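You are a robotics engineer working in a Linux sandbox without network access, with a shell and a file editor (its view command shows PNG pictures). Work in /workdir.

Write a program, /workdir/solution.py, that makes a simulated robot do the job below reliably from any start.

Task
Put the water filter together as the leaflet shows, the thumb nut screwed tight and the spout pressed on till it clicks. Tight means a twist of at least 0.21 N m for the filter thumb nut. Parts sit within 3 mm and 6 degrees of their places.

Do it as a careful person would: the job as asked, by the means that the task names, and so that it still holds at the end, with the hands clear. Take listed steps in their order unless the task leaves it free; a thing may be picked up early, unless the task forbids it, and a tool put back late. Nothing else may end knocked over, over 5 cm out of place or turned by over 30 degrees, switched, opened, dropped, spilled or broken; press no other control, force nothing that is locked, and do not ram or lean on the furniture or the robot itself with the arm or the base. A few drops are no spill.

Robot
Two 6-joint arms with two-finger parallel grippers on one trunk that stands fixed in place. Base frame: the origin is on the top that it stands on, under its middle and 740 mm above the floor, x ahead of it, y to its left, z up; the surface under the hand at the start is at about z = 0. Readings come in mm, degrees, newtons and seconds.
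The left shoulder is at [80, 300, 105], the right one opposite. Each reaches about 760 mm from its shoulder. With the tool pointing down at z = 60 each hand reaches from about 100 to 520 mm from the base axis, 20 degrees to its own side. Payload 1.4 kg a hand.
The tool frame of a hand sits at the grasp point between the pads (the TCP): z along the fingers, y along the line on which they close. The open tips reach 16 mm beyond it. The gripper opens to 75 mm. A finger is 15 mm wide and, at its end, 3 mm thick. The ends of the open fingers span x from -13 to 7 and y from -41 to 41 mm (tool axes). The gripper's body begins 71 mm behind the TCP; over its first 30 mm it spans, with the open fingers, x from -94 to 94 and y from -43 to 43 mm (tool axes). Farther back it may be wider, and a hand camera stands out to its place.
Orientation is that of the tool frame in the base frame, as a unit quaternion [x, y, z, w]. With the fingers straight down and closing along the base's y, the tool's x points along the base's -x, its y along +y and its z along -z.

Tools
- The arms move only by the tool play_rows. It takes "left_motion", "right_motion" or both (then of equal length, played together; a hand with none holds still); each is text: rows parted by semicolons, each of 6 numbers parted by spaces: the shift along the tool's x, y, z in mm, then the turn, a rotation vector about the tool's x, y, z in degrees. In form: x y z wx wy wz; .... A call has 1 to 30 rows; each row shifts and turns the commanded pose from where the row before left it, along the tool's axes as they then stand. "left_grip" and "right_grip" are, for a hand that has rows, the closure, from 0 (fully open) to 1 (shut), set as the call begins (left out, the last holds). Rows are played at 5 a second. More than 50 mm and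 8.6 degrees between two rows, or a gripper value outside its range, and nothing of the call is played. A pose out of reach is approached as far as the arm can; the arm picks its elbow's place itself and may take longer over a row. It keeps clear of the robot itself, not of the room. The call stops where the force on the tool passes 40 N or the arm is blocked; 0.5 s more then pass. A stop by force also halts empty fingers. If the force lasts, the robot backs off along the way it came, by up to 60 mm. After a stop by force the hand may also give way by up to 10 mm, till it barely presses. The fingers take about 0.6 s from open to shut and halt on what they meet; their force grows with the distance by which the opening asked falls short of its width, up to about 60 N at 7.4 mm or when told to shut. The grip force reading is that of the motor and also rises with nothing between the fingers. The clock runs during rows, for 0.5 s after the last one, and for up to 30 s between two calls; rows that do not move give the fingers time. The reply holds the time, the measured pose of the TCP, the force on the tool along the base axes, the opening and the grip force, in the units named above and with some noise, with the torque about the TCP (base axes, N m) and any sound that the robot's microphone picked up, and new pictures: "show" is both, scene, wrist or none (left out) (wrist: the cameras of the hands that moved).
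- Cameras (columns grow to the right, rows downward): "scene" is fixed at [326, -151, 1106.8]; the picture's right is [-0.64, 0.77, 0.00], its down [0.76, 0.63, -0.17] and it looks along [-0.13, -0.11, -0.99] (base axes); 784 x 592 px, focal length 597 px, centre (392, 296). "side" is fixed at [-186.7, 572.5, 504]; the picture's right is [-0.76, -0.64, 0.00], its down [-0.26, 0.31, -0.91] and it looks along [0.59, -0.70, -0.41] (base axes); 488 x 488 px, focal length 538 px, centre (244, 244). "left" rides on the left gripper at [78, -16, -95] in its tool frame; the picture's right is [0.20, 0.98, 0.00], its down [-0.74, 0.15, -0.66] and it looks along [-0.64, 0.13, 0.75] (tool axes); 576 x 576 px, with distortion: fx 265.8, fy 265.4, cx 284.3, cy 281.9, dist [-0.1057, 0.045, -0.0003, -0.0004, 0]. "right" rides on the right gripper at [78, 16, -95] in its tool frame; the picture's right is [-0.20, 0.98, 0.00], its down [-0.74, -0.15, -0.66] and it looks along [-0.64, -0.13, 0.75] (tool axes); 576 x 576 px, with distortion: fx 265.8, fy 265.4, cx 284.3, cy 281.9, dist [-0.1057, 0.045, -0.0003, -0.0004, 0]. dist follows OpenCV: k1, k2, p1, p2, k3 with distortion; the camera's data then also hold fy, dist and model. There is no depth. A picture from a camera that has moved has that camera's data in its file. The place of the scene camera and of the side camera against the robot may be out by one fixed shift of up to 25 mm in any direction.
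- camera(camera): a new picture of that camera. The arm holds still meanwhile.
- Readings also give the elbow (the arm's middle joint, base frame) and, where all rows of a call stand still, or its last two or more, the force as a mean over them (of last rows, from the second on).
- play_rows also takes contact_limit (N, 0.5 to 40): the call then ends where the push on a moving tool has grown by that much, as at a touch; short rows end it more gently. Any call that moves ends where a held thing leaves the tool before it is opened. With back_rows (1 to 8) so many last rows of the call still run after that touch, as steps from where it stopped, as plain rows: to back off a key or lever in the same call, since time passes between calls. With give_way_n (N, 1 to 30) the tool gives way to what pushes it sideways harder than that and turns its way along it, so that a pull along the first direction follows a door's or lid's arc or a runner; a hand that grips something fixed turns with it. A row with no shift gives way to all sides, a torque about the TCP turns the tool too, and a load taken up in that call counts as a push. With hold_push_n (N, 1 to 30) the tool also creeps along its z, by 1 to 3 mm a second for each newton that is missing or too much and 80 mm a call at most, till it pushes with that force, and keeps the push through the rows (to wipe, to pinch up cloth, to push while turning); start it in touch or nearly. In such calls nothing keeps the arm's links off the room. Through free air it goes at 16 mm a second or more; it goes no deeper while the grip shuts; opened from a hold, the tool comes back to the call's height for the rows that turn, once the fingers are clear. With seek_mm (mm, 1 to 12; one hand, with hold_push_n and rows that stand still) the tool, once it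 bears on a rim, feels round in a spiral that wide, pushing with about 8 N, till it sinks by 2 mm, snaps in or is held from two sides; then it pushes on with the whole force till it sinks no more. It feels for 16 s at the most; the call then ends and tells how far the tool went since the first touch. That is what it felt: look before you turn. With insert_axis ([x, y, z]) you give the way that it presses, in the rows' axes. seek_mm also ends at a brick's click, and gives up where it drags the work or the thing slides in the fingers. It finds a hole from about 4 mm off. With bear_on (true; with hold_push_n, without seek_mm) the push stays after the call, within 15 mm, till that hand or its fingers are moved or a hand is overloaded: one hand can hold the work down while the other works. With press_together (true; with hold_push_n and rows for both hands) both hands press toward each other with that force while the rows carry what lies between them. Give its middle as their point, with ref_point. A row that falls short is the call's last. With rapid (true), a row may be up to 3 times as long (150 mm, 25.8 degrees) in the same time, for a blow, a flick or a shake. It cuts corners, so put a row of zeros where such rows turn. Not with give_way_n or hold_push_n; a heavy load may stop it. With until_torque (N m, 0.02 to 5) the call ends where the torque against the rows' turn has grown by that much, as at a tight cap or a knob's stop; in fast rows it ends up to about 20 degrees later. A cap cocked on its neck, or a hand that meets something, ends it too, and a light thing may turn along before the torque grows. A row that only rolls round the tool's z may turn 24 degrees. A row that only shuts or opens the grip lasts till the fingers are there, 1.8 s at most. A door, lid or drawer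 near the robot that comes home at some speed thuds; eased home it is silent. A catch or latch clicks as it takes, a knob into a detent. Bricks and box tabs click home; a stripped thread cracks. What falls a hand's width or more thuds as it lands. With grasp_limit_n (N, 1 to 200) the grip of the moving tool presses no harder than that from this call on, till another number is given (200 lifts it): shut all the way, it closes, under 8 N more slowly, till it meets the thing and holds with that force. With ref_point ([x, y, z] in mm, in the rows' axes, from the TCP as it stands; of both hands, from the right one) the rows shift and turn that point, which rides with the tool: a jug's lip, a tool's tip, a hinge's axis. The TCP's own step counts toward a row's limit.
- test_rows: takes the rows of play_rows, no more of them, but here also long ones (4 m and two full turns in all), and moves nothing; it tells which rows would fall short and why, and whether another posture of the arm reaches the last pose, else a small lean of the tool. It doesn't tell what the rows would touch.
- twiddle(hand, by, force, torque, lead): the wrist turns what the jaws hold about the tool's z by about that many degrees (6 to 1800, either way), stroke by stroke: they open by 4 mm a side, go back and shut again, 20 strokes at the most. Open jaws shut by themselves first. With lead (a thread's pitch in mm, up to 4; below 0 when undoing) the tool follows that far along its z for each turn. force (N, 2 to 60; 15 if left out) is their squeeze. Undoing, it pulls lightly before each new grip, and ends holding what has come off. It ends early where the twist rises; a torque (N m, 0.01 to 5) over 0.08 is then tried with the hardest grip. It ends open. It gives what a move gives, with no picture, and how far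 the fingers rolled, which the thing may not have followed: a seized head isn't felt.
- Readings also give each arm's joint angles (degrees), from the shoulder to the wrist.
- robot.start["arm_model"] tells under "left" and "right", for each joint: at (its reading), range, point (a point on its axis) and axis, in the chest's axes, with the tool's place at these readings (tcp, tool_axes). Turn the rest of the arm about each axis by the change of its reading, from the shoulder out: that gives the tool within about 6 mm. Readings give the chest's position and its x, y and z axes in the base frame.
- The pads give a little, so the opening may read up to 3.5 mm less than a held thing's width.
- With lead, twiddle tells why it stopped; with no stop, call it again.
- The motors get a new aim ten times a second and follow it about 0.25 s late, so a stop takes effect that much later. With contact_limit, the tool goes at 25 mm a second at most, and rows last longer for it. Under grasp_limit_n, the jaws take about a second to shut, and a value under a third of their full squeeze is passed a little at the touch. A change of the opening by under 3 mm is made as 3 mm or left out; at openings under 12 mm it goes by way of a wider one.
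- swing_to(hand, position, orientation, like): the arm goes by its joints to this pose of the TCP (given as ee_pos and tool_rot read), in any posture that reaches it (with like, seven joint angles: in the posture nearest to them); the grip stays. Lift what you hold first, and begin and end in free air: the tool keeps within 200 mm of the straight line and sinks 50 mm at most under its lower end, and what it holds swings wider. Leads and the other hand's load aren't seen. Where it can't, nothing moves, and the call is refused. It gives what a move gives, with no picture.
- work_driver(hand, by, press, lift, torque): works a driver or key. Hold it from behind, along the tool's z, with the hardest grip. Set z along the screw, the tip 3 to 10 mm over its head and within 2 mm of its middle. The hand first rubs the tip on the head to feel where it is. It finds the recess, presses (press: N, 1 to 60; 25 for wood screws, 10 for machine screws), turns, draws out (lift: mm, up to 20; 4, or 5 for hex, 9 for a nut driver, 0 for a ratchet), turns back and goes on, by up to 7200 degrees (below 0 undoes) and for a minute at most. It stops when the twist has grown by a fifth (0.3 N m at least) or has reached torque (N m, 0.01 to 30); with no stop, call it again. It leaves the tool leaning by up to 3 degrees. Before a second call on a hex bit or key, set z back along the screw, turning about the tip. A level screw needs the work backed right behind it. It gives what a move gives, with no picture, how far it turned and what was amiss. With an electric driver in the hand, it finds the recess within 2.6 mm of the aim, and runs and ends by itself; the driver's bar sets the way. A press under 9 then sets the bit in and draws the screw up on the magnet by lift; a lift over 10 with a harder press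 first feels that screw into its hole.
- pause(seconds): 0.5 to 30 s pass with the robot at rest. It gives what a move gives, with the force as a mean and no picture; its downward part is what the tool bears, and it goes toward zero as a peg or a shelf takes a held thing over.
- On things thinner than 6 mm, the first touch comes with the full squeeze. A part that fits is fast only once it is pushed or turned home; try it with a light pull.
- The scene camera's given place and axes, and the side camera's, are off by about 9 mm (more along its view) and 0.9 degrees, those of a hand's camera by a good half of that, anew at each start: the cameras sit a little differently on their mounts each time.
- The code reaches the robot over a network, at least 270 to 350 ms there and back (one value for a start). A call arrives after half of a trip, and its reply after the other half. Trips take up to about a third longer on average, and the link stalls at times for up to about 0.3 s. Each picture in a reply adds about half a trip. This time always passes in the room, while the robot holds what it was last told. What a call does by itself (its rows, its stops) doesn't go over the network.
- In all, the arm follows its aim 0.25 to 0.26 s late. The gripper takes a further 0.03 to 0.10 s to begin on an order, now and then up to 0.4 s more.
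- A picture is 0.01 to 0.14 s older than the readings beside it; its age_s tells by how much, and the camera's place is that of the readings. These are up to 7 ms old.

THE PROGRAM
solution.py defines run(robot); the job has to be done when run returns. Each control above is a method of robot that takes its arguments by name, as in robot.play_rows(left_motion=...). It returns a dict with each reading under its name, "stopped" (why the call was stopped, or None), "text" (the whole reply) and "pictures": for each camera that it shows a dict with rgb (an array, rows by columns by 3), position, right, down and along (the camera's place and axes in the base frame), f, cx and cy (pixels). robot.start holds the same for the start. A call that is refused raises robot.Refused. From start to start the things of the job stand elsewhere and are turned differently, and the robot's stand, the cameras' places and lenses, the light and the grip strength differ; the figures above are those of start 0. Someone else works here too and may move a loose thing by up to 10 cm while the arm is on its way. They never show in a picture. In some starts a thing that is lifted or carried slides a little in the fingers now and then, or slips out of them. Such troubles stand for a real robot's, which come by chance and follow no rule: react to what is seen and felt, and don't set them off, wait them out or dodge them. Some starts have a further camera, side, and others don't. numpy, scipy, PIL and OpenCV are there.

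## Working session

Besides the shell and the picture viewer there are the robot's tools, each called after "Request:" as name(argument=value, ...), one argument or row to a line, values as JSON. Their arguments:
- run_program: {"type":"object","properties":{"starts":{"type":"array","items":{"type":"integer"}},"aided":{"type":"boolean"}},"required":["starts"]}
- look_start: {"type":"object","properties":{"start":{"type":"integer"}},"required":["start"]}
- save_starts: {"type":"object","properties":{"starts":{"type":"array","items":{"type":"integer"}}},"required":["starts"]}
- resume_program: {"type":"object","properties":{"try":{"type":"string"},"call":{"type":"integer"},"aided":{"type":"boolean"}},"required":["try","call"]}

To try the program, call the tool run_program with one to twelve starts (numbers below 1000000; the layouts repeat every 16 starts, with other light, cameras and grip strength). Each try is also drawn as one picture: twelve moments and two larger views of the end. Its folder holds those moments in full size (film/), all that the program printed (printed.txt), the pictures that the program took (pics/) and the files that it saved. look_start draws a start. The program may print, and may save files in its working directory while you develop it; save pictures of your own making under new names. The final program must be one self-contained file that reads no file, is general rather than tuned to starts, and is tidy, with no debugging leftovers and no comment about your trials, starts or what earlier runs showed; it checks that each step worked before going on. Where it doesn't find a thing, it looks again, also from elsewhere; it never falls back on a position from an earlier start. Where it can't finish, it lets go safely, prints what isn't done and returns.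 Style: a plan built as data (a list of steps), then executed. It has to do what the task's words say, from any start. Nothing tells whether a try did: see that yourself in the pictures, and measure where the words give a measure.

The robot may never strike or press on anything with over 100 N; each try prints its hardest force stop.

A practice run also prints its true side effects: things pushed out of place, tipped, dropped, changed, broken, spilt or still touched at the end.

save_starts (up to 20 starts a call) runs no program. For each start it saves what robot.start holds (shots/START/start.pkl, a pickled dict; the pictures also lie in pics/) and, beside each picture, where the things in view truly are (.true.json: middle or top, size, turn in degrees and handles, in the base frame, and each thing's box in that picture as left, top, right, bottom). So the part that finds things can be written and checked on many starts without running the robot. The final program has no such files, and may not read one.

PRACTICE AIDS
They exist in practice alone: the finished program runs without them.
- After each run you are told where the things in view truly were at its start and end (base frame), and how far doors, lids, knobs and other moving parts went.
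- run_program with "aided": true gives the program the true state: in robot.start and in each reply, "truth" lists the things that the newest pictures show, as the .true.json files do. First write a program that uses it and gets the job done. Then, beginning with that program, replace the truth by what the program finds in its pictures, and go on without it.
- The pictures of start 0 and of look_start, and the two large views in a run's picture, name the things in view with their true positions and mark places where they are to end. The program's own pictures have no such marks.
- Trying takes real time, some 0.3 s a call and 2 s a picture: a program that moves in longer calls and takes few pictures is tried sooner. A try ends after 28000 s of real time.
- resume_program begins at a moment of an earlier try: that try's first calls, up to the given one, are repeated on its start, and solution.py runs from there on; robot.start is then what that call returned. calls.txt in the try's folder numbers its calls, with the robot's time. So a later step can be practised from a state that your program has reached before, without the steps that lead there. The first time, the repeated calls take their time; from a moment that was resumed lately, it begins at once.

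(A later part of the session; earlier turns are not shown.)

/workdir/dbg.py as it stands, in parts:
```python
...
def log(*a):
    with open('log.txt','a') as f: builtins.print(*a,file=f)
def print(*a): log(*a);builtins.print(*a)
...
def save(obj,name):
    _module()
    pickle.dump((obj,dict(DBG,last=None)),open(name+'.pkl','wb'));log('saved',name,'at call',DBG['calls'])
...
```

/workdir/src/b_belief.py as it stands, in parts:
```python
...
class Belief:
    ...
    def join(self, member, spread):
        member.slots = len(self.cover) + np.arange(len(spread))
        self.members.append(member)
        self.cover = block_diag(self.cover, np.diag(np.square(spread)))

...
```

```bash
cd /workdir; awk '/== step 7/,0' runs/055_start150/log.txt | cut -c1-200; echo; awk '/== step 7/,/== step 8/' runs/055_start153/log.txt | cut -c1-200 | head -12
```

```text
== step 7 fit the mineral cartridge call 148 t 410 cpu 35
   choose mineral cartridge [-16.7 -16.7 -16.7 -16.7   8.    7.5   7.    6.5]
   spotted mineral cartridge 0.41 [ 505.2 -438.9   22.7] -93
   look 49 c150 r g0.01 jump [-0.   0.6 -0.3  0.1  0.1  0. ] tr10 MI8
   look 50 c151 r g0.00 jump [ 0.  0. -0.  0. -0. -0.] tr10 mi7
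fit the mineral cartridge: the mineral cartridge does not show where it was
   look 51 c157 r g0.00 jump [ 0.3 -0.6  0.3 -0.1 -0.1  0. ] ba7 tr10 MI5
   spotted mineral cartridge 0.42 [ 493.1 -352.8   21.8] -180
   look 52 c161 r g0.01 jump [ 0.1  0.   0.3 -0.  -0.1  0. ] ba6 tr10 RI5 ca6
   choose mineral cartridge [-16.7 -30.4 -16.7 -16.8 -16.7 -16.7 -16.7 -16.7 -31.1 -43.9 -23.  -37.6  -6.2 -18.3 -18.8 -12.7]
   choose mineral cartridge [-16.7 -30.4 -16.7 -16.8 -16.7 -16.7 -16.7 -16.7 -31.1 -43.9 -23.  -37.6  -6.2 -18.3   5.  -12.7]
   choose mineral cartridge [-16.7 -16.8 -16.7 -16.7 -16.7 -16.7 -16.7 -16.7  -3.1 -16.2   7.   -7.6   5.   -4.8 -18.8  -6.6]
   spotted mineral cartridge 0.55 [ 526.  -352.3    0. ] 0
   look 53 c164 r g0.01 jump [-0.  0. -0.  0.  0.  0.] MI6
   look 54 c165 r g0.01 jump [-0.  0. -0.  0.  0.  0.] mi6
fit the mineral cartridge: the mineral cartridge does not show where it was
   choose mineral cartridge [-16.7 -16.7 -16.7 -16.7   7.3   7.2   7.    6.5]
   spotted mineral cartridge 0.40 [ 595.  -221.4   22.3] 103
   look 55 c170 r g0.00 jump [-0.1 -0.1  0.1 -0.  -0.   0.1] tr8 MI4
   look 56 c171 r g0.00 jump [-0.   0.1  0.1  0.   0.   0. ] tr9 mi6
fit the mineral cartridge: the mineral cartridge does not show where it was
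   spotted mineral cartridge 0.38 [ 515.6 -294.7   21.3] 7
   look 57 c177 r g0.01 jump [ 0.2  0.1 -0.1 -0.  -0.   0. ] ba7 MI6 re9 RI5 di10 di7 di5 CA5 sp8
   spotted mineral cartridge 0.37 [ 559.6 -249.3   21.1] -109
   look 58 c181 r g0.01 jump [ 0.3  0.1 -0.3  0.   0.  -0.1] ba8 MI5 re7 ri8 di10 DI5 di8 ca7
   choose mineral cartridge [-16.7 -16.8 -16.7 -16.7 -16.7 -16.7  -5.8 -16.7   8.    5.9   7.    5.1   5.    1.3 -18.7 -58.1]
   spotted mineral cartridge 0.39 [ 546.3 -237.7   25.4] 5
   look 59 c183 r g0.01 jump [-0.4  0.2  0.3  0.   0.1 -0. ] ba8 MI7 re9 ri7 di10 di8 DI6 ca8
   look 60 c184 r g0.01 jump [ 0. -0. -0. -0.  0. -0.] ba8 mi7 re9 ri7 di10 di9 DI6 ca8
fit the mineral cartridge: the mineral cartridge does not show where it was
   spotted mineral cartridge 0.38 [ 562.6 -167.4   22.7] 158
   look 61 c191 r g0.01 jump [-0.  -0.1 -0.1 -0.   0.   0. ] ba8 MI4 re10 ri6 di10 di8 DI4 CA4 sp8
   look 62 c194 r g0.01 jump [ 0.1  0.2 -0.1  0.1  0.  -0. ] ba8 MI3 re8 ri6 di10 di7 di8 ca7
   spotted mineral cartridge 0.52 [ 620.3 -259.5   23.1] -83
   look 63 c196 r g0.00 jump [ 0.1 -0.2 -0.3 -0.1 -0.1 -0. ] 
   choose mineral cartridge [ -3.4 -16.7 -16.7 -16.7 -16.7 -16.7 -16.8 -16.7   7.3   5.9   6.4   5.1   5.    1.3 -18.7 -58. ]
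   look 64 c198 r g0.00 jump [-0. -0.  0. -0.  0. -0.] MI6
fit the mineral cartridge: the mineral cartridge does not show where it was
  ! 199 play_rows ["row 1 (row 1: the arm can't take that pose from this posture; short by 0.0 mm and 3.0 degrees)"]
   spotted mineral cartridge 0.49 [ 648.7 -241.8   24.1] -83
   look 65 c203 r g0.00 jump [ 0.   0.1 -0.1  0.   0.  -0.1] 
   look 66 c205 r g0.00 jump [-0.3 -0.5 -0.1 -0.1  0.1 -0. ] ba8 MI3 re9 RI5 di10 di8 DI4 ca6
   spotted mineral cartridge 0.45 [ 621.1 -332.    25. ] -0
   look 67 c209 r g0.00 jump [ 0.5 -0.1 -0.  -0.  -0.1 -0.1] ba8 re8 ri7 di10 di7 DI4 ca8
   choose mineral cartridge [-16.7 -16.7 -16.7 -16.7 -16.7 -16.7 -16.7 -16.7  -3.7   5.9  -6.5   5.1 -24.5  -7.  -29.7 -16.6]
   look 68 c211 r g0.00 jump [-0.  -0.2 -0.  -0.  -0.  -0.1] MI3
fit the mineral cartridge: the mineral cartridge does not show where it was
   spotted mineral cartridge 0.45 [ 647.2 -242.2   23.7] -84
   look 69 c216 r g0.00 jump [ 0.   0.1 -0.   0.   0.   0. ] 
   spotted mineral cartridge 0.37 [ 682.5 -139.7   22.6] 130
   look 70 c218 r g0.00 jump [-0.3 -0.1 -0.1 -0.   0.1  0.1] ba7 MI4 re9 RI4 di10 di8 DI4 ca7
   spotted mineral cartridge 0.38 [ 586.7 -213.7   21. ] 1
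   look 71 c221 r g0.00 jump [ 0.1  0.2 -0.   0.  -0.  -0. ] ba8 MI5 re10 RI5 di10 di9 di9 CA5
   choose mineral cartridge [-16.7 -33.6 -16.7 -16.8 -16.7 -16.7 -16.7  -3.5 -25.9 -39.5 -16.9 -32.4 -16.6 -27.4 -18.6  -4.9]
   choose mineral cartridge [-16.7 -33.6 -16.7 -16.8 -16.7 -16.7 -16.7  -3.5 -25.9 -39.5 -16.9 -32.4 -16.6 -27.4   4.8  -4.9]
   choose mineral cartridge [-11.3 -21.2   6.1  -5.7   5.8  -6.9   5.  -16.6   5.6 -11.2   7.  -14.6   5.   -4.8 -18.6 -58. ]
   spotted mineral cartridge 0.50 [ 687.1 -251.3   24. ] -78
   look 72 c223 r g0.00 jump [ 0.   0.  -0.1 -0.   0.   0. ] MI6
   look 73 c224 r g0.00 jump [ 0. -0. -0. -0.  0. -0.] mi6
fit the mineral cartridge: the mineral cartridge does not show where it was
   look 74 c230 r g0.00 jump [ 0.  -0.1  0.1  0.  -0.  -0. ] ba8 MI5 re9 RI6 di10 ca8
   look 75 c233 r g0.00 jump [-0.4  0.2 -0.3 -0.   0.1  0. ] ba8 re9 ri6 di10 di8 di7 ca8
   spotted mineral cartridge 0.37 [ 751.9 -320.4   20.9] 89
   look 76 c235 r g0.00 jump [-0.1 -0.2  0.1 -0.  -0.  -0. ] 
   choose mineral cartridge [-16.7 -16.7 -16.7 -16.7 -16.7 -16.7 -16.8 -16.7  -3.6 -16.6 -16.6  -3.9  -4.1  -4.6  -6.7  -4. ]
   choose mineral cartridge [-16.7 -16.7 -16.7 -16.7 -16.7 -16.7 -16.8 -16.7  -3.6 -16.6 -16.6  -3.9  -4.1  -4.6  -6.7  -4. ]
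   choose mineral cartridge [-16.7 -16.7 -16.7 -16.7 -16.7 -16.7 -16.8 -16.7  -3.6 -16.6 -16.6  -3.9  -4.1  -4.6  -6.7  -4. ]
   choose mineral cartridge [-16.7 -16.7 -16.7 -16.7 -16.7 -16.7 -16.8 -16.7  -3.6 -16.6 -16.6  -3.9  -4.1  -4.6  -6.7  -4. ]
   choose mineral cartridge [-16.7 -16.7 -16.7 -16.7 -16.7 -16.7 -16.8 -16.7  -3.6 -16.6 -16.6  -3.9  -4.1  -4.6  -6.7  -4. ]
   choose mineral cartridge [-16.7 -16.7 -16.7 -16.7 -16.7 -16.7 -16.8 -16.7  -3.6 -16.6 -16.6  -3.9  -4.1  -4.6  -6.7  -4. ]
   choose mineral cartridge [-16.7 -16.7 -16.7 -16.7 -16.7 -16.7 -16.8 -16.7  -3.6 -16.6 -16.6  -3.9  -4.1  -4.6  -6.7  -4. ]
   choose mineral cartridge [-16.7 -16.7 -16.7 -16.7 -16.7 -16.7 -16.8 -16.7  -3.6 -16.6 -16.6  -3.9  -4.1  -4.6  -6.7  -4. ]
   choose mineral cartridge [-16.7 -16.7 -16.7 -16.7 -16.7 -16.7 -16.8 -16.7  -3.6 -16.6 -16.6  -3.9  -4.1  -4.6  -6.7  -4. ]
   choose mineral cartridge [-16.7 -16.7 -16.7 -16.7 -16.7 -16.7 -16.8 -16.7  -3.6 -16.6 -16.6  -3.9  -4.1  -4.6  -6.7  -4. ]
   choose mineral cartridge [-16.7 -16.7 -16.7 -16.7 -16.7 -16.7 -16.8 -16.7  -3.6 -16.6 -16.6  -3.9  -4.1  -4.6  -6.7  -4. ]
   choose mineral cartridge [-16.7 -16.7 -16.7 -16.7 -16.7 -16.7 -16.8 -16.7  -3.6 -16.6 -16.6  -3.9  -4.1  -4.6  -6.7  -4. ]
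   choose mineral cartridge [-16.7 -16.7 -16.7 -16.7 -16.7 -16.7 -16.8 -16.7  -3.6 -16.6 -16.6  -3.9  -4.1  -4.6  -6.7  -4. ]
   choose mineral cartridge [-16.7 -16.7 -16.7 -16.7 -16.7 -16.7 -16.8 -16.7  -3.6 -16.6 -16.6  -3.9  -4.1  -4.6  -6.7  -4. ]
   choose mineral cartridge [-16.7 -16.7 -16.7 -16.7 -16.7 -16.7 -16.8 -16.7  -3.6 -16.6 -16.6  -3.9  -4.1  -4.6  -6.7  -4. ]
   choose mineral cartridge [-16.7 -16.7 -16.7 -16.7 -16.7 -16.7 -16.8 -16.7  -3.6 -16.6 -16.6  -3.9  -4.1  -4.6  -6.7  -4. ]
   choose mineral cartridge [-16.7 -16.7 -16.7 -16.7 -16.7 -16.7 -16.8 -16.7  -3.6 -16.6 -16.6  -3.9  -4.1  -4.6  -6.7  -4. ]
   choose mineral cartridge [-16.7 -16.7 -16.7 -16.7 -16.7 -16.7 -16.8 -16.7  -3.6 -16.6 -16.6  -3.9  -4.1  -4.6  -6.7  -4. ]
   choose mineral cartridge [-16.7 -16.7 -16.7 -16.7 -16.7 -16.7 -16.8 -16.7  -3.6 -16.6 -16.6  -3.9  -4.1  -4.6  -6.7  -4. ]
   choose mineral cartridge [-16.7 -16.7 -16.7 -16.7 -16.7 -16.7 -16.8 -16.7  -3.6 -16.6 -16.6  -3.9  -4.1  -4.6  -6.7  -4. ]
   choose mineral cartridge [-16.7 -16.7 -16.7 -16.7 -16.7 -16.7 -16.8 -16.7  -3.6 -16.6 -16.6  -3.9  -4.1  -4.6  -6.7  -4. ]
   choose mineral cartridge [-16.7 -16.7 -16.7 -16.7 -16.7 -16.7 -16.8 -16.7  -3.6 -16.6 -16.6  -3.9  -4.1  -4.6  -6.7  -4. ]
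   choose mineral cartridge [-16.7 -16.7 -16.7 -16.7 -16.7 -16.7 -16.8 -16.7  -3.6 -16.6 -16.6  -3.9  -4.1  -4.6  -6.7  -4. ]
   choose mineral cartridge [-16.7 -16.7 -16.7 -16.7 -16.7 -16.7 -16.8 -16.7  -3.6 -16.6 -16.6  -3.9  -4.1  -4.6  -6.7  -4. ]
   choose mineral cartridge [-16.7 -16.7 -16.7 -16.7 -16.7 -16.7 -16.8 -16.7  -3.6 -16.6 -16.6  -3.9  -4.1  -4.6  -6.7  -4. ]
   choose mineral cartridge [-16.7 -16.7 -16.7 -16.7 -16.7 -16.7 -16.8 -16.7  -3.6 -16.6 -16.6  -3.9  -4.1  -4.6  -6.7  -4. ]
   choose mineral cartridge [-16.7 -16.7 -16.7 -16.7 -16.7 -16.7 -16.8 -16.7  -3.6 -16.6 -16.6  -3.9  -4.1  -4.6  -6.7  -4. ]
   choose mineral cartridge [-16.7 -16.7 -16.7 -16.7 -16.7 -16.7 -16.8 -16.7  -3.6 -16.6 -16.6  -3.9  -4.1  -4.6  -6.7  -4. ]
   choose mineral cartridge [-16.7 -16.7 -16.7 -16.7 -16.7 -16.7 -16.8 -16.7  -3.6 -16.6 -16.6  -3.9  -4.1  -4.6  -6.7  -4. ]
   choose mineral cartridge [-16.7 -16.7 -16.7 -16.7 -16.7 -16.7 -16.8 -16.7  -3.6 -16.6 -16.6  -3.9  -4.1  -4.6  -6.7  -4. ]
   choose mineral cartridge [-16.7 -16.7 -16.7 -16.7 -16.7 -16.7 -16.8 -16.7  -3.6 -16.6 -16.6  -3.9  -4.1  -4.6  -6.7  -4. ]
   choose mineral cartridge [-16.7 -16.7 -16.7 -16.7 -16.7 -16.7 -16.8 -16.7  -3.6 -16.6 -16.6  -3.9  -4.1  -4.6  -6.7  -4. ]
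   choose mineral cartridge [-16.7 -16.7 -16.7 -16.7 -16.7 -16.7 -16.8 -16.7  -3.6 -16.6 -16.6  -3.9  -4.1  -4.6  -6.7  -4. ]
   choose mineral cartridge [-16.7 -16.7 -16.7 -16.7 -16.7 -16.7 -16.8 -16.7  -3.6 -16.6 -16.6  -3.9  -4.1  -4.6  -6.7  -4. ]
   choose mineral cartridge [-16.7 -16.7 -16.7 -16.7 -16.7 -16.7 -16.8 -16.7  -3.6 -16.6 -16.6  -3.9  -4.1  -4.6  -6.7  -4. ]
   choose mineral cartridge [-16.7 -16.7 -16.7 -16.7 -16.7 -16.7 -16.8 -16.7  -3.6 -16.6 -16.6  -3.9  -4.1  -4.6  -6.7  -4. ]
   choose mineral cartridge [-16.7 -16.7 -16.7 -16.7 -16.7 -16.7 -16.8 -16.7  -3.6 -16.6 -16.6  -3.9  -4.1  -4.6  -6.7  -4. ]
   choose mineral cartridge [-16.7 -16.7 -16.7 -16.7 -16.7 -16.7 -16.8 -16.7  -3.6 -16.6 -16.6  -3.9  -4.1  -4.6  -6.7  -4. ]
   choose mineral cartridge [-16.7 -16.7 -16.7 -16.7 -16.7 -16.7 -16.8 -16.7  -3.6 -16.6 -16.6  -3.9  -4.1  -4.6  -6.7  -4. ]
   choose mineral cartridge [-16.7 -16.7 -16.7 -16.7 -16.7 -16.7 -16.8 -16.7  -3.6 -16.6 -16.6  -3.9  -4.1  -4.6  -6.7  -4. ]
   choose mineral cartridge [-16.7 -16.7 -16.7 -16.7 -16.7 -16.7 -16.8 -16.7  -3.6 -16.6 -16.6  -3.9  -4.1  -4.6  -6.7  -4. ]
   choose mineral cartridge [-16.7 -16.7 -16.7 -16.7 -16.7 -16.7 -16.8 -16.7  -3.6 -16.6 -16.6  -3.9  -4.1  -4.6  -6.7  -4. ]
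   choose mineral cartridge [-16.7 -16.7 -16.7 -16.7 -16.7 -16.7 -16.8 -16.7  -3.6 -16.6 -16.6  -3.9  -4.1  -4.6  -6.7  -4. ]
   choose mineral cartridge [-16.7 -16.7 -16.7 -16.7 -16.7 -16.7 -16.8 -16.7  -3.6 -16.6 -16.6  -3.9  -4.1  -4.6  -6.7  -4. ]
   choose mineral cartridge [-16.7 -16.7 -16.7 -16.7 -16.7 -16.7 -16.8 -16.7  -3.6 -16.6 -16.6  -3.9  -4.1  -4.6  -6.7  -4. ]
   choose mineral cartridge [-16.7 -16.7 -16.7 -16.7 -16.7 -16.7 -16.8 -16.7  -3.6 -16.6 -16.6  -3.9  -4.1  -4.6  -6.7  -4. ]
   choose mineral cartridge [-16.7 -16.7 -16.7 -16.7 -16.7 -16.7 -16.8 -16.7  -3.6 -16.6 -16.6  -3.9  -4.1  -4.6  -6.7  -4. ]
   choose mineral cartridge [-16.7 -16.7 -16.7 -16.7 -16.7 -16.7 -16.8 -16.7  -3.6 -16.6 -16.6  -3.9  -4.1  -4.6  -6.7  -4. ]
   choose mineral cartridge [-16.7 -16.7 -16.7 -16.7 -16.7 -16.7 -16.8 -16.7  -3.6 -16.6 -16.6  -3.9  -4.1  -4.6  -6.7  -4. ]
   choose mineral cartridge [-16.7 -16.7 -16.7 -16.7 -16.7 -16.7 -16.8 -16.7  -3.6 -16.6 -16.6  -3.9  -4.1  -4.6  -6.7  -4. ]
   choose mineral cartridge [-16.7 -16.7 -16.7 -16.7 -16.7 -16.7 -16.8 -16.7  -3.6 -16.6 -16.6  -3.9  -4.1  -4.6  -6.7  -4. ]
   choose mineral cartridge [-16.7 -16.7 -16.7 -16.7 -16.7 -16.7 -16.8 -16.7  -3.6 -16.6 -16.6  -3.9  -4.1  -4.6  -6.7  -4. ]
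   choose mineral cartridge [-16.7 -16.7 -16.7 -16.7 -16.7 -16.7 -16.8 -16.7  -3.6 -16.6 -16.6  -3.9  -4.1  -4.6  -6.7  -4. ]
   choose mineral cartridge [-16.7 -16.7 -16.7 -16.7 -16.7 -16.7 -16.8 -16.7  -3.6 -16.6 -16.6  -3.9  -4.1  -4.6  -6.7  -4. ]
   choose mineral cartridge [-16.7 -16.7 -16.7 -16.7 -16.7 -16.7 -16.8 -16.7  -3.6 -16.6 -16.6  -3.9  -4.1  -4.6  -6.7  -4. ]
   choose mineral cartridge [-16.7 -16.7 -16.7 -16.7 -16.7 -16.7 -16.8 -16.7  -3.6 -16.6 -16.6  -3.9  -4.1  -4.6  -6.7  -4. ]
   choose mineral cartridge [-16.7 -16.7 -16.7 -16.7 -16.7 -16.7 -16.8 -16.7  -3.6 -16.6 -16.6  -3.9  -4.1  -4.6  -6.7  -4. ]
   choose mineral cartridge [-16.7 -16.7 -16.7 -16.7 -16.7 -16.7 -16.8 -16.7  -3.6 -16.6 -16.6  -3.9  -4.1  -4.6  -6.7  -4. ]
   choose mineral cartridge [-16.7 -16.7 -16.7 -16.7 -16.7 -16.7 -16.8 -16.7  -3.6 -16.6 -16.6  -3.9  -4.1  -4.6  -6.7  -4. ]
   choose mineral cartridge [-16.7 -16.7 -16.7 -16.7 -16.7 -16.7 -16.8 -16.7  -3.6 -16.6 -16.6  -3.9  -4.1  -4.6  -6.7  -4. ]
   choose mineral cartridge [-16.7 -16.7 -16.7 -16.7 -16.7 -16.7 -16.8 -16.7  -3.6 -16.6 -16.6  -3.9  -4.1  -4.6  -6.7  -4. ]
   choose mineral cartridge [-16.7 -16.7 -16.7 -16.7 -16.7 -16.7 -16.8 -16.7  -3.6 -16.6 -16.6  -3.9  -4.1  -4.6  -6.7  -4. ]
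   choose mineral cartridge [-16.7 -16.7 -16.7 -16.7 -16.7 -16.7 -16.8 -16.7  -3.6 -16.6 -16.6  -3.9  -4.1  -4.6  -6.7  -4. ]
   choose mineral cartridge [-16.7 -16.7 -16.7 -16.7 -16.7 -16.7 -16.8 -16.7  -3.6 -16.6 -16.6  -3.9  -4.1  -4.6  -6.7  -4. ]
   choose mineral cartridge [-16.7 -16.7 -16.7 -16.7 -16.7 -16.7 -16.8 -16.7  -3.6 -16.6 -16.6  -3.9  -4.1  -4.6  -6.7  -4. ]
   choose mineral cartridge [-16.7 -16.7 -16.7 -16.7 -16.7 -16.7 -16.8 -16.7  -3.6 -16.6 -16.6  -3.9  -4.1  -4.6  -6.7  -4. ]
   choose mineral cartridge [-16.7 -16.7 -16.7 -16.7 -16.7 -16.7 -16.8 -16.7  -3.6 -16.6 -16.6  -3.9  -4.1  -4.6  -6.7  -4. ]
   choose mineral cartridge [-16.7 -16.7 -16.7 -16.7 -16.7 -16.7 -16.8 -16.7  -3.6 -16.6 -16.6  -3.9  -4.1  -4.6  -6.7  -4. ]
   choose mineral cartridge [-16.7 -16.7 -16.7 -16.7 -16.7 -16.7 -16.8 -16.7  -3.6 -16.6 -16.6  -3.9  -4.1  -4.6  -6.7  -4. ]
   choose mineral cartridge [-16.7 -16.7 -16.7 -16.7 -16.7 -16.7 -16.8 -16.7  -3.6 -16.6 -16.6  -3.9  -4.1  -4.6  -6.7  -4. ]
   choose mineral cartridge [-16.7 -16.7 -16.7 -16.7 -16.7 -16.7 -16.8 -16.7  -3.6 -16.6 -16.6  -3.9  -4.1  -4.6  -6.7  -4. ]
   choose mineral cartridge [-16.7 -16.7 -16.7 -16.7 -16.7 -16.7 -16.8 -16.7  -3.6 -16.6 -16.6  -3.9  -4.1  -4.6  -6.7  -4. ]
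   choose mineral cartridge [-16.7 -16.7 -16.7 -16.7 -16.7 -16.7 -16.8 -16.7  -3.6 -16.6 -16.6  -3.9  -4.1  -4.6  -6.7  -4. ]
   choose mineral cartridge [-16.7 -16.7 -16.7 -16.7 -16.7 -16.7 -16.8 -16.7  -3.6 -16.6 -16.6  -3.9  -4.1  -4.6  -6.7  -4. ]
   choose mineral cartridge [-16.7 -16.7 -16.7 -16.7 -16.7 -16.7 -16.8 -16.7  -3.6 -16.6 -16.6  -3.9  -4.1  -4.6  -6.7  -4. ]
   choose mineral cartridge [-16.7 -16.7 -16.7 -16.7 -16.7 -16.7 -16.8 -16.7  -3.6 -16.6 -16.6  -3.9  -4.1  -4.6  -6.7  -4. ]
   choose mineral cartridge [-16.7 -16.7 -16.7 -16.7 -16.7 -16.7 -16.8 -16.7  -3.6 -16.6 -16.6  -3.9  -4.1  -4.6  -6.7  -4. ]
   choose mineral cartridge [-16.7 -16.7 -16.7 -16.7 -16.7 -16.7 -16.8 -16.7  -3.6 -16.6 -16.6  -3.9  -4.1  -4.6  -6.7  -4. ]
   choose mineral cartridge [-16.7 -16.7 -16.7 -16.7 -16.7 -16.7 -16.8 -16.7  -3.6 -16.6 -16.6  -3.9  -4.1  -4.6  -6.7  -4. ]
   choose mineral cartridge [-16.7 -16.7 -16.7 -16.7 -16.7 -16.7 -16.8 -16.7  -3.6 -16.6 -16.6  -3.9  -4.1  -4.6  -6.7  -4. ]
   choose mineral cartridge [-16.7 -16.7 -16.7 -16.7 -16.7 -16.7 -16.8 -16.7  -3.6 -16.6 -16.6  -3.9  -4.1  -4.6  -6.7  -4. ]
   choose mineral cartridge [-16.7 -16.7 -16.7 -16.7 -16.7 -16.7 -16.8 -16.7  -3.6 -16.6 -16.6  -3.9  -4.1  -4.6  -6.7  -4. ]
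   choose mineral cartridge [-16.7 -16.7 -16.7 -16.7 -16.7 -16.7 -16.8 -16.7  -3.6 -16.6 -16.6  -3.9  -4.1  -4.6  -6.7  -4. ]
   choose mineral cartridge [-16.7 -16.7 -16.7 -16.7 -16.7 -16.7 -16.8 -16.7  -3.6 -16.6 -16.6  -3.9  -4.1  -4.6  -6.7  -4. ]
   choose mineral cartridge [-16.7 -16.7 -16.7 -16.7 -16.7 -16.7 -16.8 -16.7  -3.6 -16.6 -16.6  -3.9  -4.1  -4.6  -6.7  -4. ]
   choose mineral cartridge [-16.7 -16.7 -16.7 -16.7 -16.7 -16.7 -16.8 -16.7  -3.6 -16.6 -16.6  -3.9  -4.1  -4.6  -6.7  -4. ]
   choose mineral cartridge [-16.7 -16.7 -16.7 -16.7 -16.7 -16.7 -16.8 -16.7  -3.6 -16.6 -16.6  -3.9  -4.1  -4.6  -6.7  -4. ]
   choose mineral cartridge [-16.7 -16.7 -16.7 -16.7 -16.7 -16.7 -16.8 -16.7  -3.6 -16.6 -16.6  -3.9  -4.1  -4.6  -6.7  -4. ]
   choose mineral cartridge [-16.7 -16.7 -16.7 -16.7 -16.7 -16.7 -16.8 -16.7  -3.6 -16.6 -16.6  -3.9  -4.1  -4.6  -6.7  -4. ]
   choose mineral cartridge [-16.7 -16.7 -16.7 -16.7 -16.7 -16.7 -16.8 -16.7  -3.6 -16.6 -16.6  -3.9  -4.1  -4.6  -6.7  -4. ]
   choose mineral cartridge [-16.7 -16.7 -16.7 -16.7 -16.7 -16.7 -16.8 -16.7  -3.6 -16.6 -16.6  -3.9  -4.1  -4.6  -6.7  -4. ]
   choose mineral cartridge [-16.7 -16.7 -16.7 -16.7 -16.7 -16.7 -16.8 -16.7  -3.6 -16.6 -16.6  -3.9  -4.1  -4.6  -6.7  -4. ]
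   choose mineral cartridge [-16.7 -16.7 -16.7 -16.7 -16.7 -16.7 -16.8 -16.7  -3.6 -16.6 -16.6  -3.9  -4.1  -4.6  -6.7  -4. ]
   choose mineral cartridge [-16.7 -16.7 -16.7 -16.7 -16.7 -16.7 -16.8 -16.7  -3.6 -16.6 -16.6  -3.9  -4.1  -4.6  -6.7  -4. ]
   choose mineral cartridge [-16.7 -16.7 -16.7 -16.7 -16.7 -16.7 -16.8 -16.7  -3.6 -16.6 -16.6  -3.9  -4.1  -4.6  -6.7  -4. ]
   choose mineral cartridge [-16.7 -16.7 -16.7 -16.7 -16.7 -16.7 -16.8 -16.7  -3.6 -16.6 -16.6  -3.9  -4.1  -4.6  -6.7  -4. ]
   choose mineral cartridge [-16.7 -16.7 -16.7 -16.7 -16.7 -16.7 -16.8 -16.7  -3.6 -16.6 -16.6  -3.9  -4.1  -4.6  -6.7  -4. ]
   choose mineral cartridge [-16.7 -16.7 -16.7 -16.7 -16.7 -16.7 -16.8 -16.7  -3.6 -16.6 -16.6  -3.9  -4.1  -4.6  -6.7  -4. ]
   choose mineral cartridge [-16.7 -16.7 -16.7 -16.7 -16.7 -16.7 -16.8 -16.7  -3.6 -16.6 -16.6  -3.9  -4.1  -4.6  -6.7  -4. ]
   choose mineral cartridge [-16.7 -16.7 -16.7 -16.7 -16.7 -16.7 -16.8 -16.7  -3.6 -16.6 -16.6  -3.9  -4.1  -4.6  -6.7  -4. ]
   choose mineral cartridge [-16.7 -16.7 -16.7 -16.7 -16.7 -16.7 -16.8 -16.7  -3.6 -16.6 -16.6  -3.9  -4.1  -4.6  -6.7  -4. ]
   choose mineral cartridge [-16.7 -16.7 -16.7 -16.7 -16.7 -16.7 -16.8 -16.7  -3.6 -16.6 -16.6  -3.9  -4.1  -4.6  -6.7  -4. ]
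   choose mineral cartridge [-16.7 -16.7 -16.7 -16.7 -16.7 -16.7 -16.8 -16.7  -3.6 -16.6 -16.6  -3.9  -4.1  -4.6  -6.7  -4. ]
   choose mineral cartridge [-16.7 -16.7 -16.7 -16.7 -16.7 -16.7 -16.8 -16.7  -3.6 -16.6 -16.6  -3.9  -4.1  -4.6  -6.7  -4. ]
   choose mineral cartridge [-16.7 -16.7 -16.7 -16.7 -16.7 -16.7 -16.8 -16.7  -3.6 -16.6 -16.6  -3.9  -4.1  -4.6  -6.7  -4. ]
   choose mineral cartridge [-16.7 -16.7 -16.7 -16.7 -16.7 -16.7 -16.8 -16.7  -3.6 -16.6 -16.6  -3.9  -4.1  -4.6  -6.7  -4. ]
   choose mineral cartridge [-16.7 -16.7 -16.7 -16.7 -16.7 -16.7 -16.8 -16.7  -3.6 -16.6 -16.6  -3.9  -4.1  -4.6  -6.7  -4. ]
   choose mineral cartridge [-16.7 -16.7 -16.7 -16.7 -16.7 -16.7 -16.8 -16.7  -3.6 -16.6 -16.6  -3.9  -4.1  -4.6  -6.7  -4. ]
   choose mineral cartridge [-16.7 -16.7 -16.7 -16.7 -16.7 -16.7 -16.8 -16.7  -3.6 -16.6 -16.6  -3.9  -4.1  -4.6  -6.7  -4. ]
   choose mineral cartridge [-16.7 -16.7 -16.7 -16.7 -16.7 -16.7 -16.8 -16.7  -3.6 -16.6 -16.6  -3.9  -4.1  -4.6  -6.7  -4. ]
   choose mineral cartridge [-16.7 -16.7 -16.7 -16.7 -16.7 -16.7 -16.8 -16.7  -3.6 -16.6 -16.6  -3.9  -4.1  -4.6  -6.7  -4. ]
   choose mineral cartridge [-16.7 -16.7 -16.7 -16.7 -16.7 -16.7 -16.8 -16.7  -3.6 -16.6 -16.6  -3.9  -4.1  -4.6  -6.7  -4. ]
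   choose mineral cartridge [-16.7 -16.7 -16.7 -16.7 -16.7 -16.7 -16.8 -16.7  -3.6 -16.6 -16.6  -3.9  -4.1  -4.6  -6.7  -4. ]
   choose mineral cartridge [-16.7 -16.7 -16.7 -16.7 -16.7 -16.7 -16.8 -16.7  -3.6 -16.6 -16.6  -3.9  -4.1  -4.6  -6.7  -4. ]
   choose mineral cartridge [-16.7 -16.7 -16.7 -16.7 -16.7 -16.7 -16.8 -16.7  -3.6 -16.6 -16.6  -3.9  -4.1  -4.6  -6.7  -4. ]
   choose mineral cartridge [-16.7 -16.7 -16.7 -16.7 -16.7 -16.7 -16.8 -16.7  -3.6 -16.6 -16.6  -3.9  -4.1  -4.6  -6.7  -4. ]
   choose mineral cartridge [-16.7 -16.7 -16.7 -16.7 -16.7 -16.7 -16.8 -16.7  -3.6 -16.6 -16.6  -3.9  -4.1  -4.6  -6.7  -4. ]
   choose mineral cartridge [-16.7 -16.7 -16.7 -16.7 -16.7 -16.7 -16.8 -16.7  -3.6 -16.6 -16.6  -3.9  -4.1  -4.6  -6.7  -4. ]
   choose mineral cartridge [-16.7 -16.7 -16.7 -16.7 -16.7 -16.7 -16.8 -16.7  -3.6 -16.6 -16.6  -3.9  -4.1  -4.6  -6.7  -4. ]
   choose mineral cartridge [-16.7 -16.7 -16.7 -16.7 -16.7 -16.7 -16.8 -16.7  -3.6 -16.6 -16.6  -3.9  -4.1  -4.6  -6.7  -4. ]
   choose mineral cartridge [-16.7 -16.7 -16.7 -16.7 -16.7 -16.7 -16.8 -16.7  -3.6 -16.6 -16.6  -3.9  -4.1  -4.6  -6.7  -4. ]
   choose mineral cartridge [-16.7 -16.7 -16.7 -16.7 -16.7 -16.7 -16.8 -16.7  -3.6 -16.6 -16.6  -3.9  -4.1  -4.6  -6.7  -4. ]
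   choose mineral cartridge [-16.7 -16.7 -16.7 -16.7 -16.7 -16.7 -16.8 -16.7  -3.6 -16.6 -16.6  -3.9  -4.1  -4.6  -6.7  -4. ]
   choose mineral cartridge [-16.7 -16.7 -16.7 -16.7 -16.7 -16.7 -16.8 -16.7  -3.6 -16.6 -16.6  -3.9  -4.1  -4.6  -6.7  -4. ]
   choose mineral cartridge [-16.7 -16.7 -16.7 -16.7 -16.7 -16.7 -16.8 -16.7  -3.6 -16.6 -16.6  -3.9  -4.1  -4.6  -6.7  -4. ]
   choose mineral cartridge [-16.7 -16.7 -16.7 -16.7 -16.7 -16.7 -16.8 -16.7  -3.6 -16.6 -16.6  -3.9  -4.1  -4.6  -6.7  -4. ]
   choose mineral cartridge [-16.7 -16.7 -16.7 -16.7 -16.7 -16.7 -16.8 -16.7  -3.6 -16.6 -16.6  -3.9  -4.1  -4.6  -6.7  -4. ]
   choose mineral cartridge [-16.7 -16.7 -16.7 -16.7 -16.7 -16.7 -16.8 -16.7  -3.6 -16.6 -16.6  -3.9  -4.1  -4.6  -6.7  -4. ]
   choose mineral cartridge [-16.7 -16.7 -16.7 -16.7 -16.7 -16.7 -16.8 -16.7  -3.6 -16.6 -16.6  -3.9  -4.1  -4.6  -6.7  -4. ]
   choose mineral cartridge [-16.7 -16.7 -16.7 -16.7 -16.7 -16.7 -16.8 -16.7  -3.6 -16.6 -16.6  -3.9  -4.1  -4.6  -6.7  -4. ]
   choose mineral cartridge [-16.7 -16.7 -16.7 -16.7 -16.7 -16.7 -16.8 -16.7  -3.6 -16.6 -16.6  -3.9  -4.1  -4.6  -6.7  -4. ]
   choose mineral cartridge [-16.7 -16.7 -16.7 -16.7 -16.7 -16.7 -16.8 -16.7  -3.6 -16.6 -16.6  -3.9  -4.1  -4.6  -6.7  -4. ]
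   choose mineral cartridge [-16.7 -16.7 -16.7 -16.7 -16.7 -16.7 -16.8 -16.7  -3.6 -16.6 -16.6  -3.9  -4.1  -4.6  -6.7  -4. ]
   choose mineral cartridge [-16.7 -16.7 -16.7 -16.7 -16.7 -16.7 -16.8 -16.7  -3.6 -16.6 -16.6  -3.9  -4.1  -4.6  -6.7  -4. ]
   choose mineral cartridge [-16.7 -16.7 -16.7 -16.7 -16.7 -16.7 -16.8 -16.7  -3.6 -16.6 -16.6  -3.9  -4.1  -4.6  -6.7  -4. ]
   choose mineral cartridge [-16.7 -16.7 -16.7 -16.7 -16.7 -16.7 -16.8 -16.7  -3.6 -16.6 -16.6  -3.9  -4.1  -4.6  -6.7  -4. ]
   choose mineral cartridge [-16.7 -16.7 -16.7 -16.7 -16.7 -16.7 -16.8 -16.7  -3.6 -16.6 -16.6  -3.9  -4.1  -4.6  -6.7  -4. ]
   choose mineral cartridge [-16.7 -16.7 -16.7 -16.7 -16.7 -16.7 -16.8 -16.7  -3.6 -16.6 -16.6  -3.9  -4.1  -4.6  -6.7  -4. ]
   choose mineral cartridge [-16.7 -16.7 -16.7 -16.7 -16.7 -16.7 -16.8 -16.7  -3.6 -16.6 -16.6  -3.9  -4.1  -4.6  -6.7  -4. ]
   choose mineral cartridge [-16.7 -16.7 -16.7 -16.7 -16.7 -16.7 -16.8 -16.7  -3.6 -16.6 -16.6  -3.9  -4.1  -4.6  -6.7  -4. ]
   choose mineral cartridge [-16.7 -16.7 -16.7 -16.7 -16.7 -16.7 -16.8 -16.7  -3.6 -16.6 -16.6  -3.9  -4.1  -4.6  -6.7  -4. ]
   choose mineral cartridge [-16.7 -16.7 -16.7 -16.7 -16.7 -16.7 -16.8 -16.7  -3.6 -16.6 -16.6  -3.9  -4.1  -4.6  -6.7  -4. ]
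   choose mineral cartridge [-16.7 -16.7 -16.7 -16.7 -16.7 -16.7 -16.8 -16.7  -3.6 -16.6 -16.6  -3.9  -4.1  -4.6  -6.7  -4. ]
   choose mineral cartridge [-16.7 -16.7 -16.7 -16.7 -16.7 -16.7 -16.8 -16.7  -3.6 -16.6 -16.6  -3.9  -4.1  -4.6  -6.7  -4. ]
   choose mineral cartridge [-16.7 -16.7 -16.7 -16.7 -16.7 -16.7 -16.8 -16.7  -3.6 -16.6 -16.6  -3.9  -4.1  -4.6  -6.7  -4. ]
   choose mineral cartridge [-16.7 -16.7 -16.7 -16.7 -16.7 -16.7 -16.8 -16.7  -3.6 -16.6 -16.6  -3.9  -4.1  -4.6  -6.7  -4. ]
   choose mineral cartridge [-16.7 -16.7 -16.7 -16.7 -16.7 -16.7 -16.8 -16.7  -3.6 -16.6 -16.6  -3.9  -4.1  -4.6  -6.7  -4. ]
   choose mineral cartridge [-16.7 -16.7 -16.7 -16.7 -16.7 -16.7 -16.8 -16.7  -3.6 -16.6 -16.6  -3.9  -4.1  -4.6  -6.7  -4. ]
   choose mineral cartridge [-16.7 -16.7 -16.7 -16.7 -16.7 -16.7 -16.8 -16.7  -3.6 -16.6 -16.6  -3.9  -4.1  -4.6  -6.7  -4. ]
   choose mineral cartridge [-16.7 -16.7 -16.7 -16.7 -16.7 -16.7 -16.8 -16.7  -3.6 -16.6 -16.6  -3.9  -4.1  -4.6  -6.7  -4. ]
   choose mineral cartridge [-16.7 -16.7 -16.7 -16.7 -16.7 -16.7 -16.8 -16.7  -3.6 -16.6 -16.6  -3.9  -4.1  -4.6  -6.7  -4. ]
   choose mineral cartridge [-16.7 -16.7 -16.7 -16.7 -16.7 -16.7 -16.8 -16.7  -3.6 -16.6 -16.6  -3.9  -4.1  -4.6  -6.7  -4. ]
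   choose mineral cartridge [-16.7 -16.7 -16.7 -16.7 -16.7 -16.7 -16.8 -16.7  -3.6 -16.6 -16.6  -3.9  -4.1  -4.6  -6.7  -4. ]
   choose mineral cartridge [-16.7 -16.7 -16.7 -16.7 -16.7 -16.7 -16.8 -16.7  -3.6 -16.6 -16.6  -3.9  -4.1  -4.6  -6.7  -4. ]
   choose mineral cartridge [-16.7 -16.7 -16.7 -16.7 -16.7 -16.7 -16.8 -16.7  -3.6 -16.6 -16.6  -3.9  -4.1  -4.6  -6.7  -4. ]
   choose mineral cartridge [-16.7 -16.7 -16.7 -16.7 -16.7 -16.7 -16.8 -16.7  -3.6 -16.6 -16.6  -3.9  -4.1  -4.6  -6.7  -4. ]
   choose mineral cartridge [-16.7 -16.7 -16.7 -16.7 -16.7 -16.7 -16.8 -16.7  -3.6 -16.6 -16.6  -3.9  -4.1  -4.6  -6.7  -4. ]
   choose mineral cartridge [-16.7 -16.7 -16.7 -16.7 -16.7 -16.7 -16.8 -16.7  -3.6 -16.6 -16.6  -3.9  -4.1  -4.6  -6.7  -4. ]
   choose mineral cartridge [-16.7 -16.7 -16.7 -16.7 -16.7 -16.7 -16.8 -16.7  -3.6 -16.6 -16.6  -3.9  -4.1  -4.6  -6.7  -4. ]
   choose mineral cartridge [-16.7 -16.7 -16.7 -16.7 -16.7 -16.7 -16.8 -16.7  -3.6 -16.6 -16.6  -3.9  -4.1  -4.6  -6.7  -4. ]
STOPPED 7 Trouble('no hand can get at the mineral cartridge')
saved fail at call 235

== step 7 fit the mineral cartridge call 143 t 394 cpu 37
   choose mineral cartridge [-17.3 -17.3 -17.3 -17.3   7.9   7.5   7.    6.5]
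   spotted mineral cartridge 0.86 [ 329.7 -490.     6. ] -0
   look 49 c145 r g0.00 jump [ 0.1  1.3 -0.2  0.2  0.   0.2] tr9 MI10
   look 50 c146 r g0.00 jump [ 0.   0.1 -0.   0.  -0.  -0. ] tr10 mi10
fit the mineral cartridge: the mineral cartridge does not show where it was
   choose mineral cartridge [-17.3 -17.3 -17.3 -17.3   8.    7.5   7.    6.5]
   look 51 c151 r g0.00 jump [ 0.3  0.1  0.3 -0.  -0.1  0.1] tr8 mi9
   look 52 c153 r g0.00 jump [-0.  -0.  -0.4  0.   0.  -0. ] tr8 mi9
   at [-0.8  0.2  0.7 -0.9 -1.2  0.7]
   gap 43.7
   look 53 c157 r g0.00 jump [-0.1 -0.2  0.2 -0.1 -0.   0. ] tr9 mi7
```

```bash
cd /workdir && for d in runs/055_*; do echo -n "${d:14} "; awk '/== step 10/,/== step 11/' $d/log.txt | grep -E 'to 15[78]' | sed -E 's/ sd .* F/ F/; s/ +/ /g; s/ c[0-9]+//' | tr '\n' '|'; echo; done; awk '/== step 12/,/== step 13/' runs/055_start147/log.txt | grep -v look | cut -c1-120
```

```text
145  to 158.0 [ -1.8 4.7 164.1] F [ 0.3 -0.6 5.9]| to 157.3 [ -0. 0. 159.6] F [ 2.9 -1.8 5.8]|
147  to 158.0 [ -0.2 5.1 163.8] F [3.8 0.5 9.1]| to 157.3 [ -0.7 0. 159.1] F [4.2 0.1 7.7]|
150 
152  to 158.0 [ -1.8 4.4 164.4] F [1.9 0.4 8.4]| to 157.3 [ -0.7 0.1 159.3] F [1.2 0.5 5.2]|
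153  to 158.0 [ -1.8 5. 163.9] F [-0.1 -1.1 7.6]| to 157.3 [ 0.1 0.4 159.6] F [ 2.3 -2.4 5.6]|
154  to 158.0 [ -0.5 5.8 164.1] F [1.4 0.8 8.4]| to 157.3 [ -0.9 0.4 159.6] F [1. 1.9 4.6]|
155  to 158.0 [ -1.8 4.8 163.8] F [ 1.8 -0.4 7.4]| to 157.3 [ -0.9 0.2 159.9] F [1.4 0.4 4.9]|
157  to 158.0 [ -0.9 4.9 163.5] F [0.7 0.6 7.5]| to 157.3 [ 0.3 -0.2 159.4] F [ 2.3 -0.7 5.7]|
160  to 158.0 [ 0.1 4.4 164.8] F [ 3.9 -0.5 6.3]| to 157.3 [ -1.2 -0.2 160.5] F [ 0.6 -1.7 6.1]|
161  to 158.0 [ -0.8 4.6 164.5] F [1.9 0.4 7.6]| to 157.3 [ -0. -0.2 159.7] F [ 2.2 -0.8 7.3]|
163  to 158.0 [ -0.6 4.7 163.4] F [ 1.8 -0.4 5.2]| to 157.3 [ -0.3 0.3 158.6] F [ 4.3 -0.7 7.3]|
164  to 158.0 [ -1.7 5.5 163.7] F [ 2.4 -0. 7.4]| to 157.3 [ -1.9 0.5 163.4] F [1.5 0.5 6.7]| to 157.3 [ 0.3 -0. 158.7] F [-0.1 -1.5 3.4]|
== step 12 screw the thumb nut tight call 320 t 895 cpu 62
   nut True [  0.1   0.  152.8] miss 2.9 base [354.5  71.9] 177.7
   wind 52 T 0.11 F [ 0.1 -3.1 11.9] gap 31.1 off [ -0.5  -1.1 163.8]
   wind 28 T 0.21 F [ 0.2 -1.8 11.5] gap 31.1 off [ -0.2  -1.  163.8]
   wind 4 T 0.28 F [ 1.9 -1.6 12.4] gap 31.1 off [ -0.4  -1.1 163.7]
   wind -8 T 0.30 F [-5.   3.   8.9] gap 31.1 off [ -0.5  -0.9 163.8]
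   wind -20 T 0.35 F [-4.2  0.6 10.3] gap 31.1 off [ -0.5  -0.9 163.6]
   wind -32 T 0.37 F [-4.8  1.8  8.4] gap 31.1 off [ -0.6  -0.7 163.6]
   wind -31 T 0.12 F [ 0.7 -0.4 -4.3] gap 31.1 off [  0.4  -0.  165.1]
The thumb nut is tight: 0.27 N m.
saved p12 at call 333
== step 13 set the spout on its nipple call 333 t 922 cpu 63
```

```bash
cd /workdir && python3 - <<'EOF'
from PIL import Image, ImageDraw
import glob
n=[49,50,51,52,53,54]
W=Image.new('RGB',(640*3,640*2))
for i,k in enumerate(n):
    im=Image.open(glob.glob(f'runs/055_start150/o{k:03d}_*.jpg')[0]).resize((640,640))
    ImageDraw.Draw(im).text((5,5),str(k),fill=(255,0,0))
    W.paste(im,(640*(i%3),640*(i//3)))
W.save('v/a.png')
EOF
python3 - <<'EOF'
import glob,re
for f in sorted(glob.glob('/workdir/runs/0[345]*/log.txt')):
    step=0;out=[]
    for l in open(f):
        if l.startswith('== step'): step=int(l.split()[2])
        if step and 'spotted' in l: out.append(re.sub(r' +',' ',l.strip()[8:].replace(' cartridge','')))
    if out and 'start150' not in f: print(f[14:-8],' | '.join(out[:5]))
EOF
```

```text
030_start16 ring 0.94 [228.5 122.9 12.9] -0 | disc 0.94 [ 281.2 -469.4 13. ] -0 | disc 0.98 [ 277.8 -537.1 13.4] -1 | resin 0.94 [ 393.6 -603.6 6. ] 0 | disc 0.98 [ 282.1 -598.4 14.5] 0
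031_start32 resin 0.90 [ 387.9 -610.3 6. ] -0
031_start35 lid 0.95 [299.8 383.8 6. ] -0
031_start39 disc 0.57 [ 256.4 -173.4 13. ] 0
031_start40 ring 0.81 [252.7 142.8 6.5] -0
031_start42 nut 0.82 [205. 82.1 22.5] -99 | nut 0.82 [205.2 81.1 22. ] -99
033_start119 tray 0.50 [ 348.8 -263.5 -0. ] 180 | disc 0.49 [ 258.1 -183.1 6. ] 0 | tray 0.43 [ 328.3 -240.7 -0. ] 89 | disc 0.77 [ 268.7 -175. 6. ] 0 | disc 0.76 [ 268.8 -175.1 6. ] 0
033_start46 ring 0.96 [158.2 163.6 11.6] 0 | mineral 0.90 [ 294.9 -488.3 6. ] -0
033_start47 lid 0.97 [241.9 328.6 6. ] -0
034_start42 nut 0.80 [204.8 82.5 22.4] -99
035_start42 nut 0.82 [204.9 82.6 22.4] -103 | nut 0.80 [204. 57.1 22.9] -102 | nut 0.80 [202.1 54.2 22.4] -118 | nut 0.81 [199.7 51.9 22.3] 102 | nut 0.78 [196.6 51.7 22.3] -140
036_start42 nut 0.84 [204.9 82.3 22.7] -99 | nut 0.37 [199.1 82.1 23.7] 97 | nut 0.80 [204.2 82.3 22.4] -101 | nut 0.80 [203. 61.7 22.5] -104
037_start101 ring 0.91 [177.6 180.6 7.5] -0 | disc 0.95 [ 212. -422.6 12.3] -1 | disc 0.98 [ 204.7 -487.7 13.5] -0 | carbon 0.86 [ 329.1 -485. 6. ] 0 | disc 0.97 [ 209.4 -553.5 14.1] -0
037_start103 ring 0.93 [260.4 443.7 8.6] -0 | disc 0.88 [ 262.6 -198.3 5.6] 0 | disc 0.86 [ 258.4 -240.6 14.7] -0 | carbon 0.43 [ 358.2 -246.6 6. ] 0 | disc 0.97 [ 255.2 -316.1 14. ] -1
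037_start104 ring 0.87 [245.4 123. 6.9] -0 | ring 0.82 [243.7 122.6 5.9] -0 | ring 0.81 [243.7 122.5 5.6] 0 | ring 0.73 [242.7 124.3 4. ] -0 | disc 0.93 [ 255.5 -469.9 12.8] -0
037_start108 ring 0.96 [209. 170.2 6.6] 0 | disc 0.95 [ 208.6 -425.8 12.4] -1 | disc 0.99 [ 206.2 -490.7 12.9] -0 | carbon 0.86 [ 345. -488.7 6. ] 0 | disc 0.96 [ 206.3 -561.9 13.2] 0
043_start59 sleeve 0.42 [ 74.3 289.2 27.3] -5 | sleeve 0.36 [407.2 213.9 32.6] -124
048_start222 sleeve 0.56 [309.3 159.8 6. ] 0
048_start77 base 0.71 [ 334.8 -222.4 0. ] -171 | base 0.67 [ 335.3 -222.5 0. ] -171 | spout 0.42 [ 102.6 -427.2 5.5] 98
051_start77 base 0.42 [ 252.1 -182.4 0. ] -171
051_start95 mineral 0.48 [340.9 -76.4 22.1] 40
052_start123 resin 0.44 [ 324.5 -510. 6. ] 0
052_start97 resin 0.57 [ 406. -494.2 6. ] 0
055_start153 mineral 0.86 [ 329.7 -490. 6. ] -0
```

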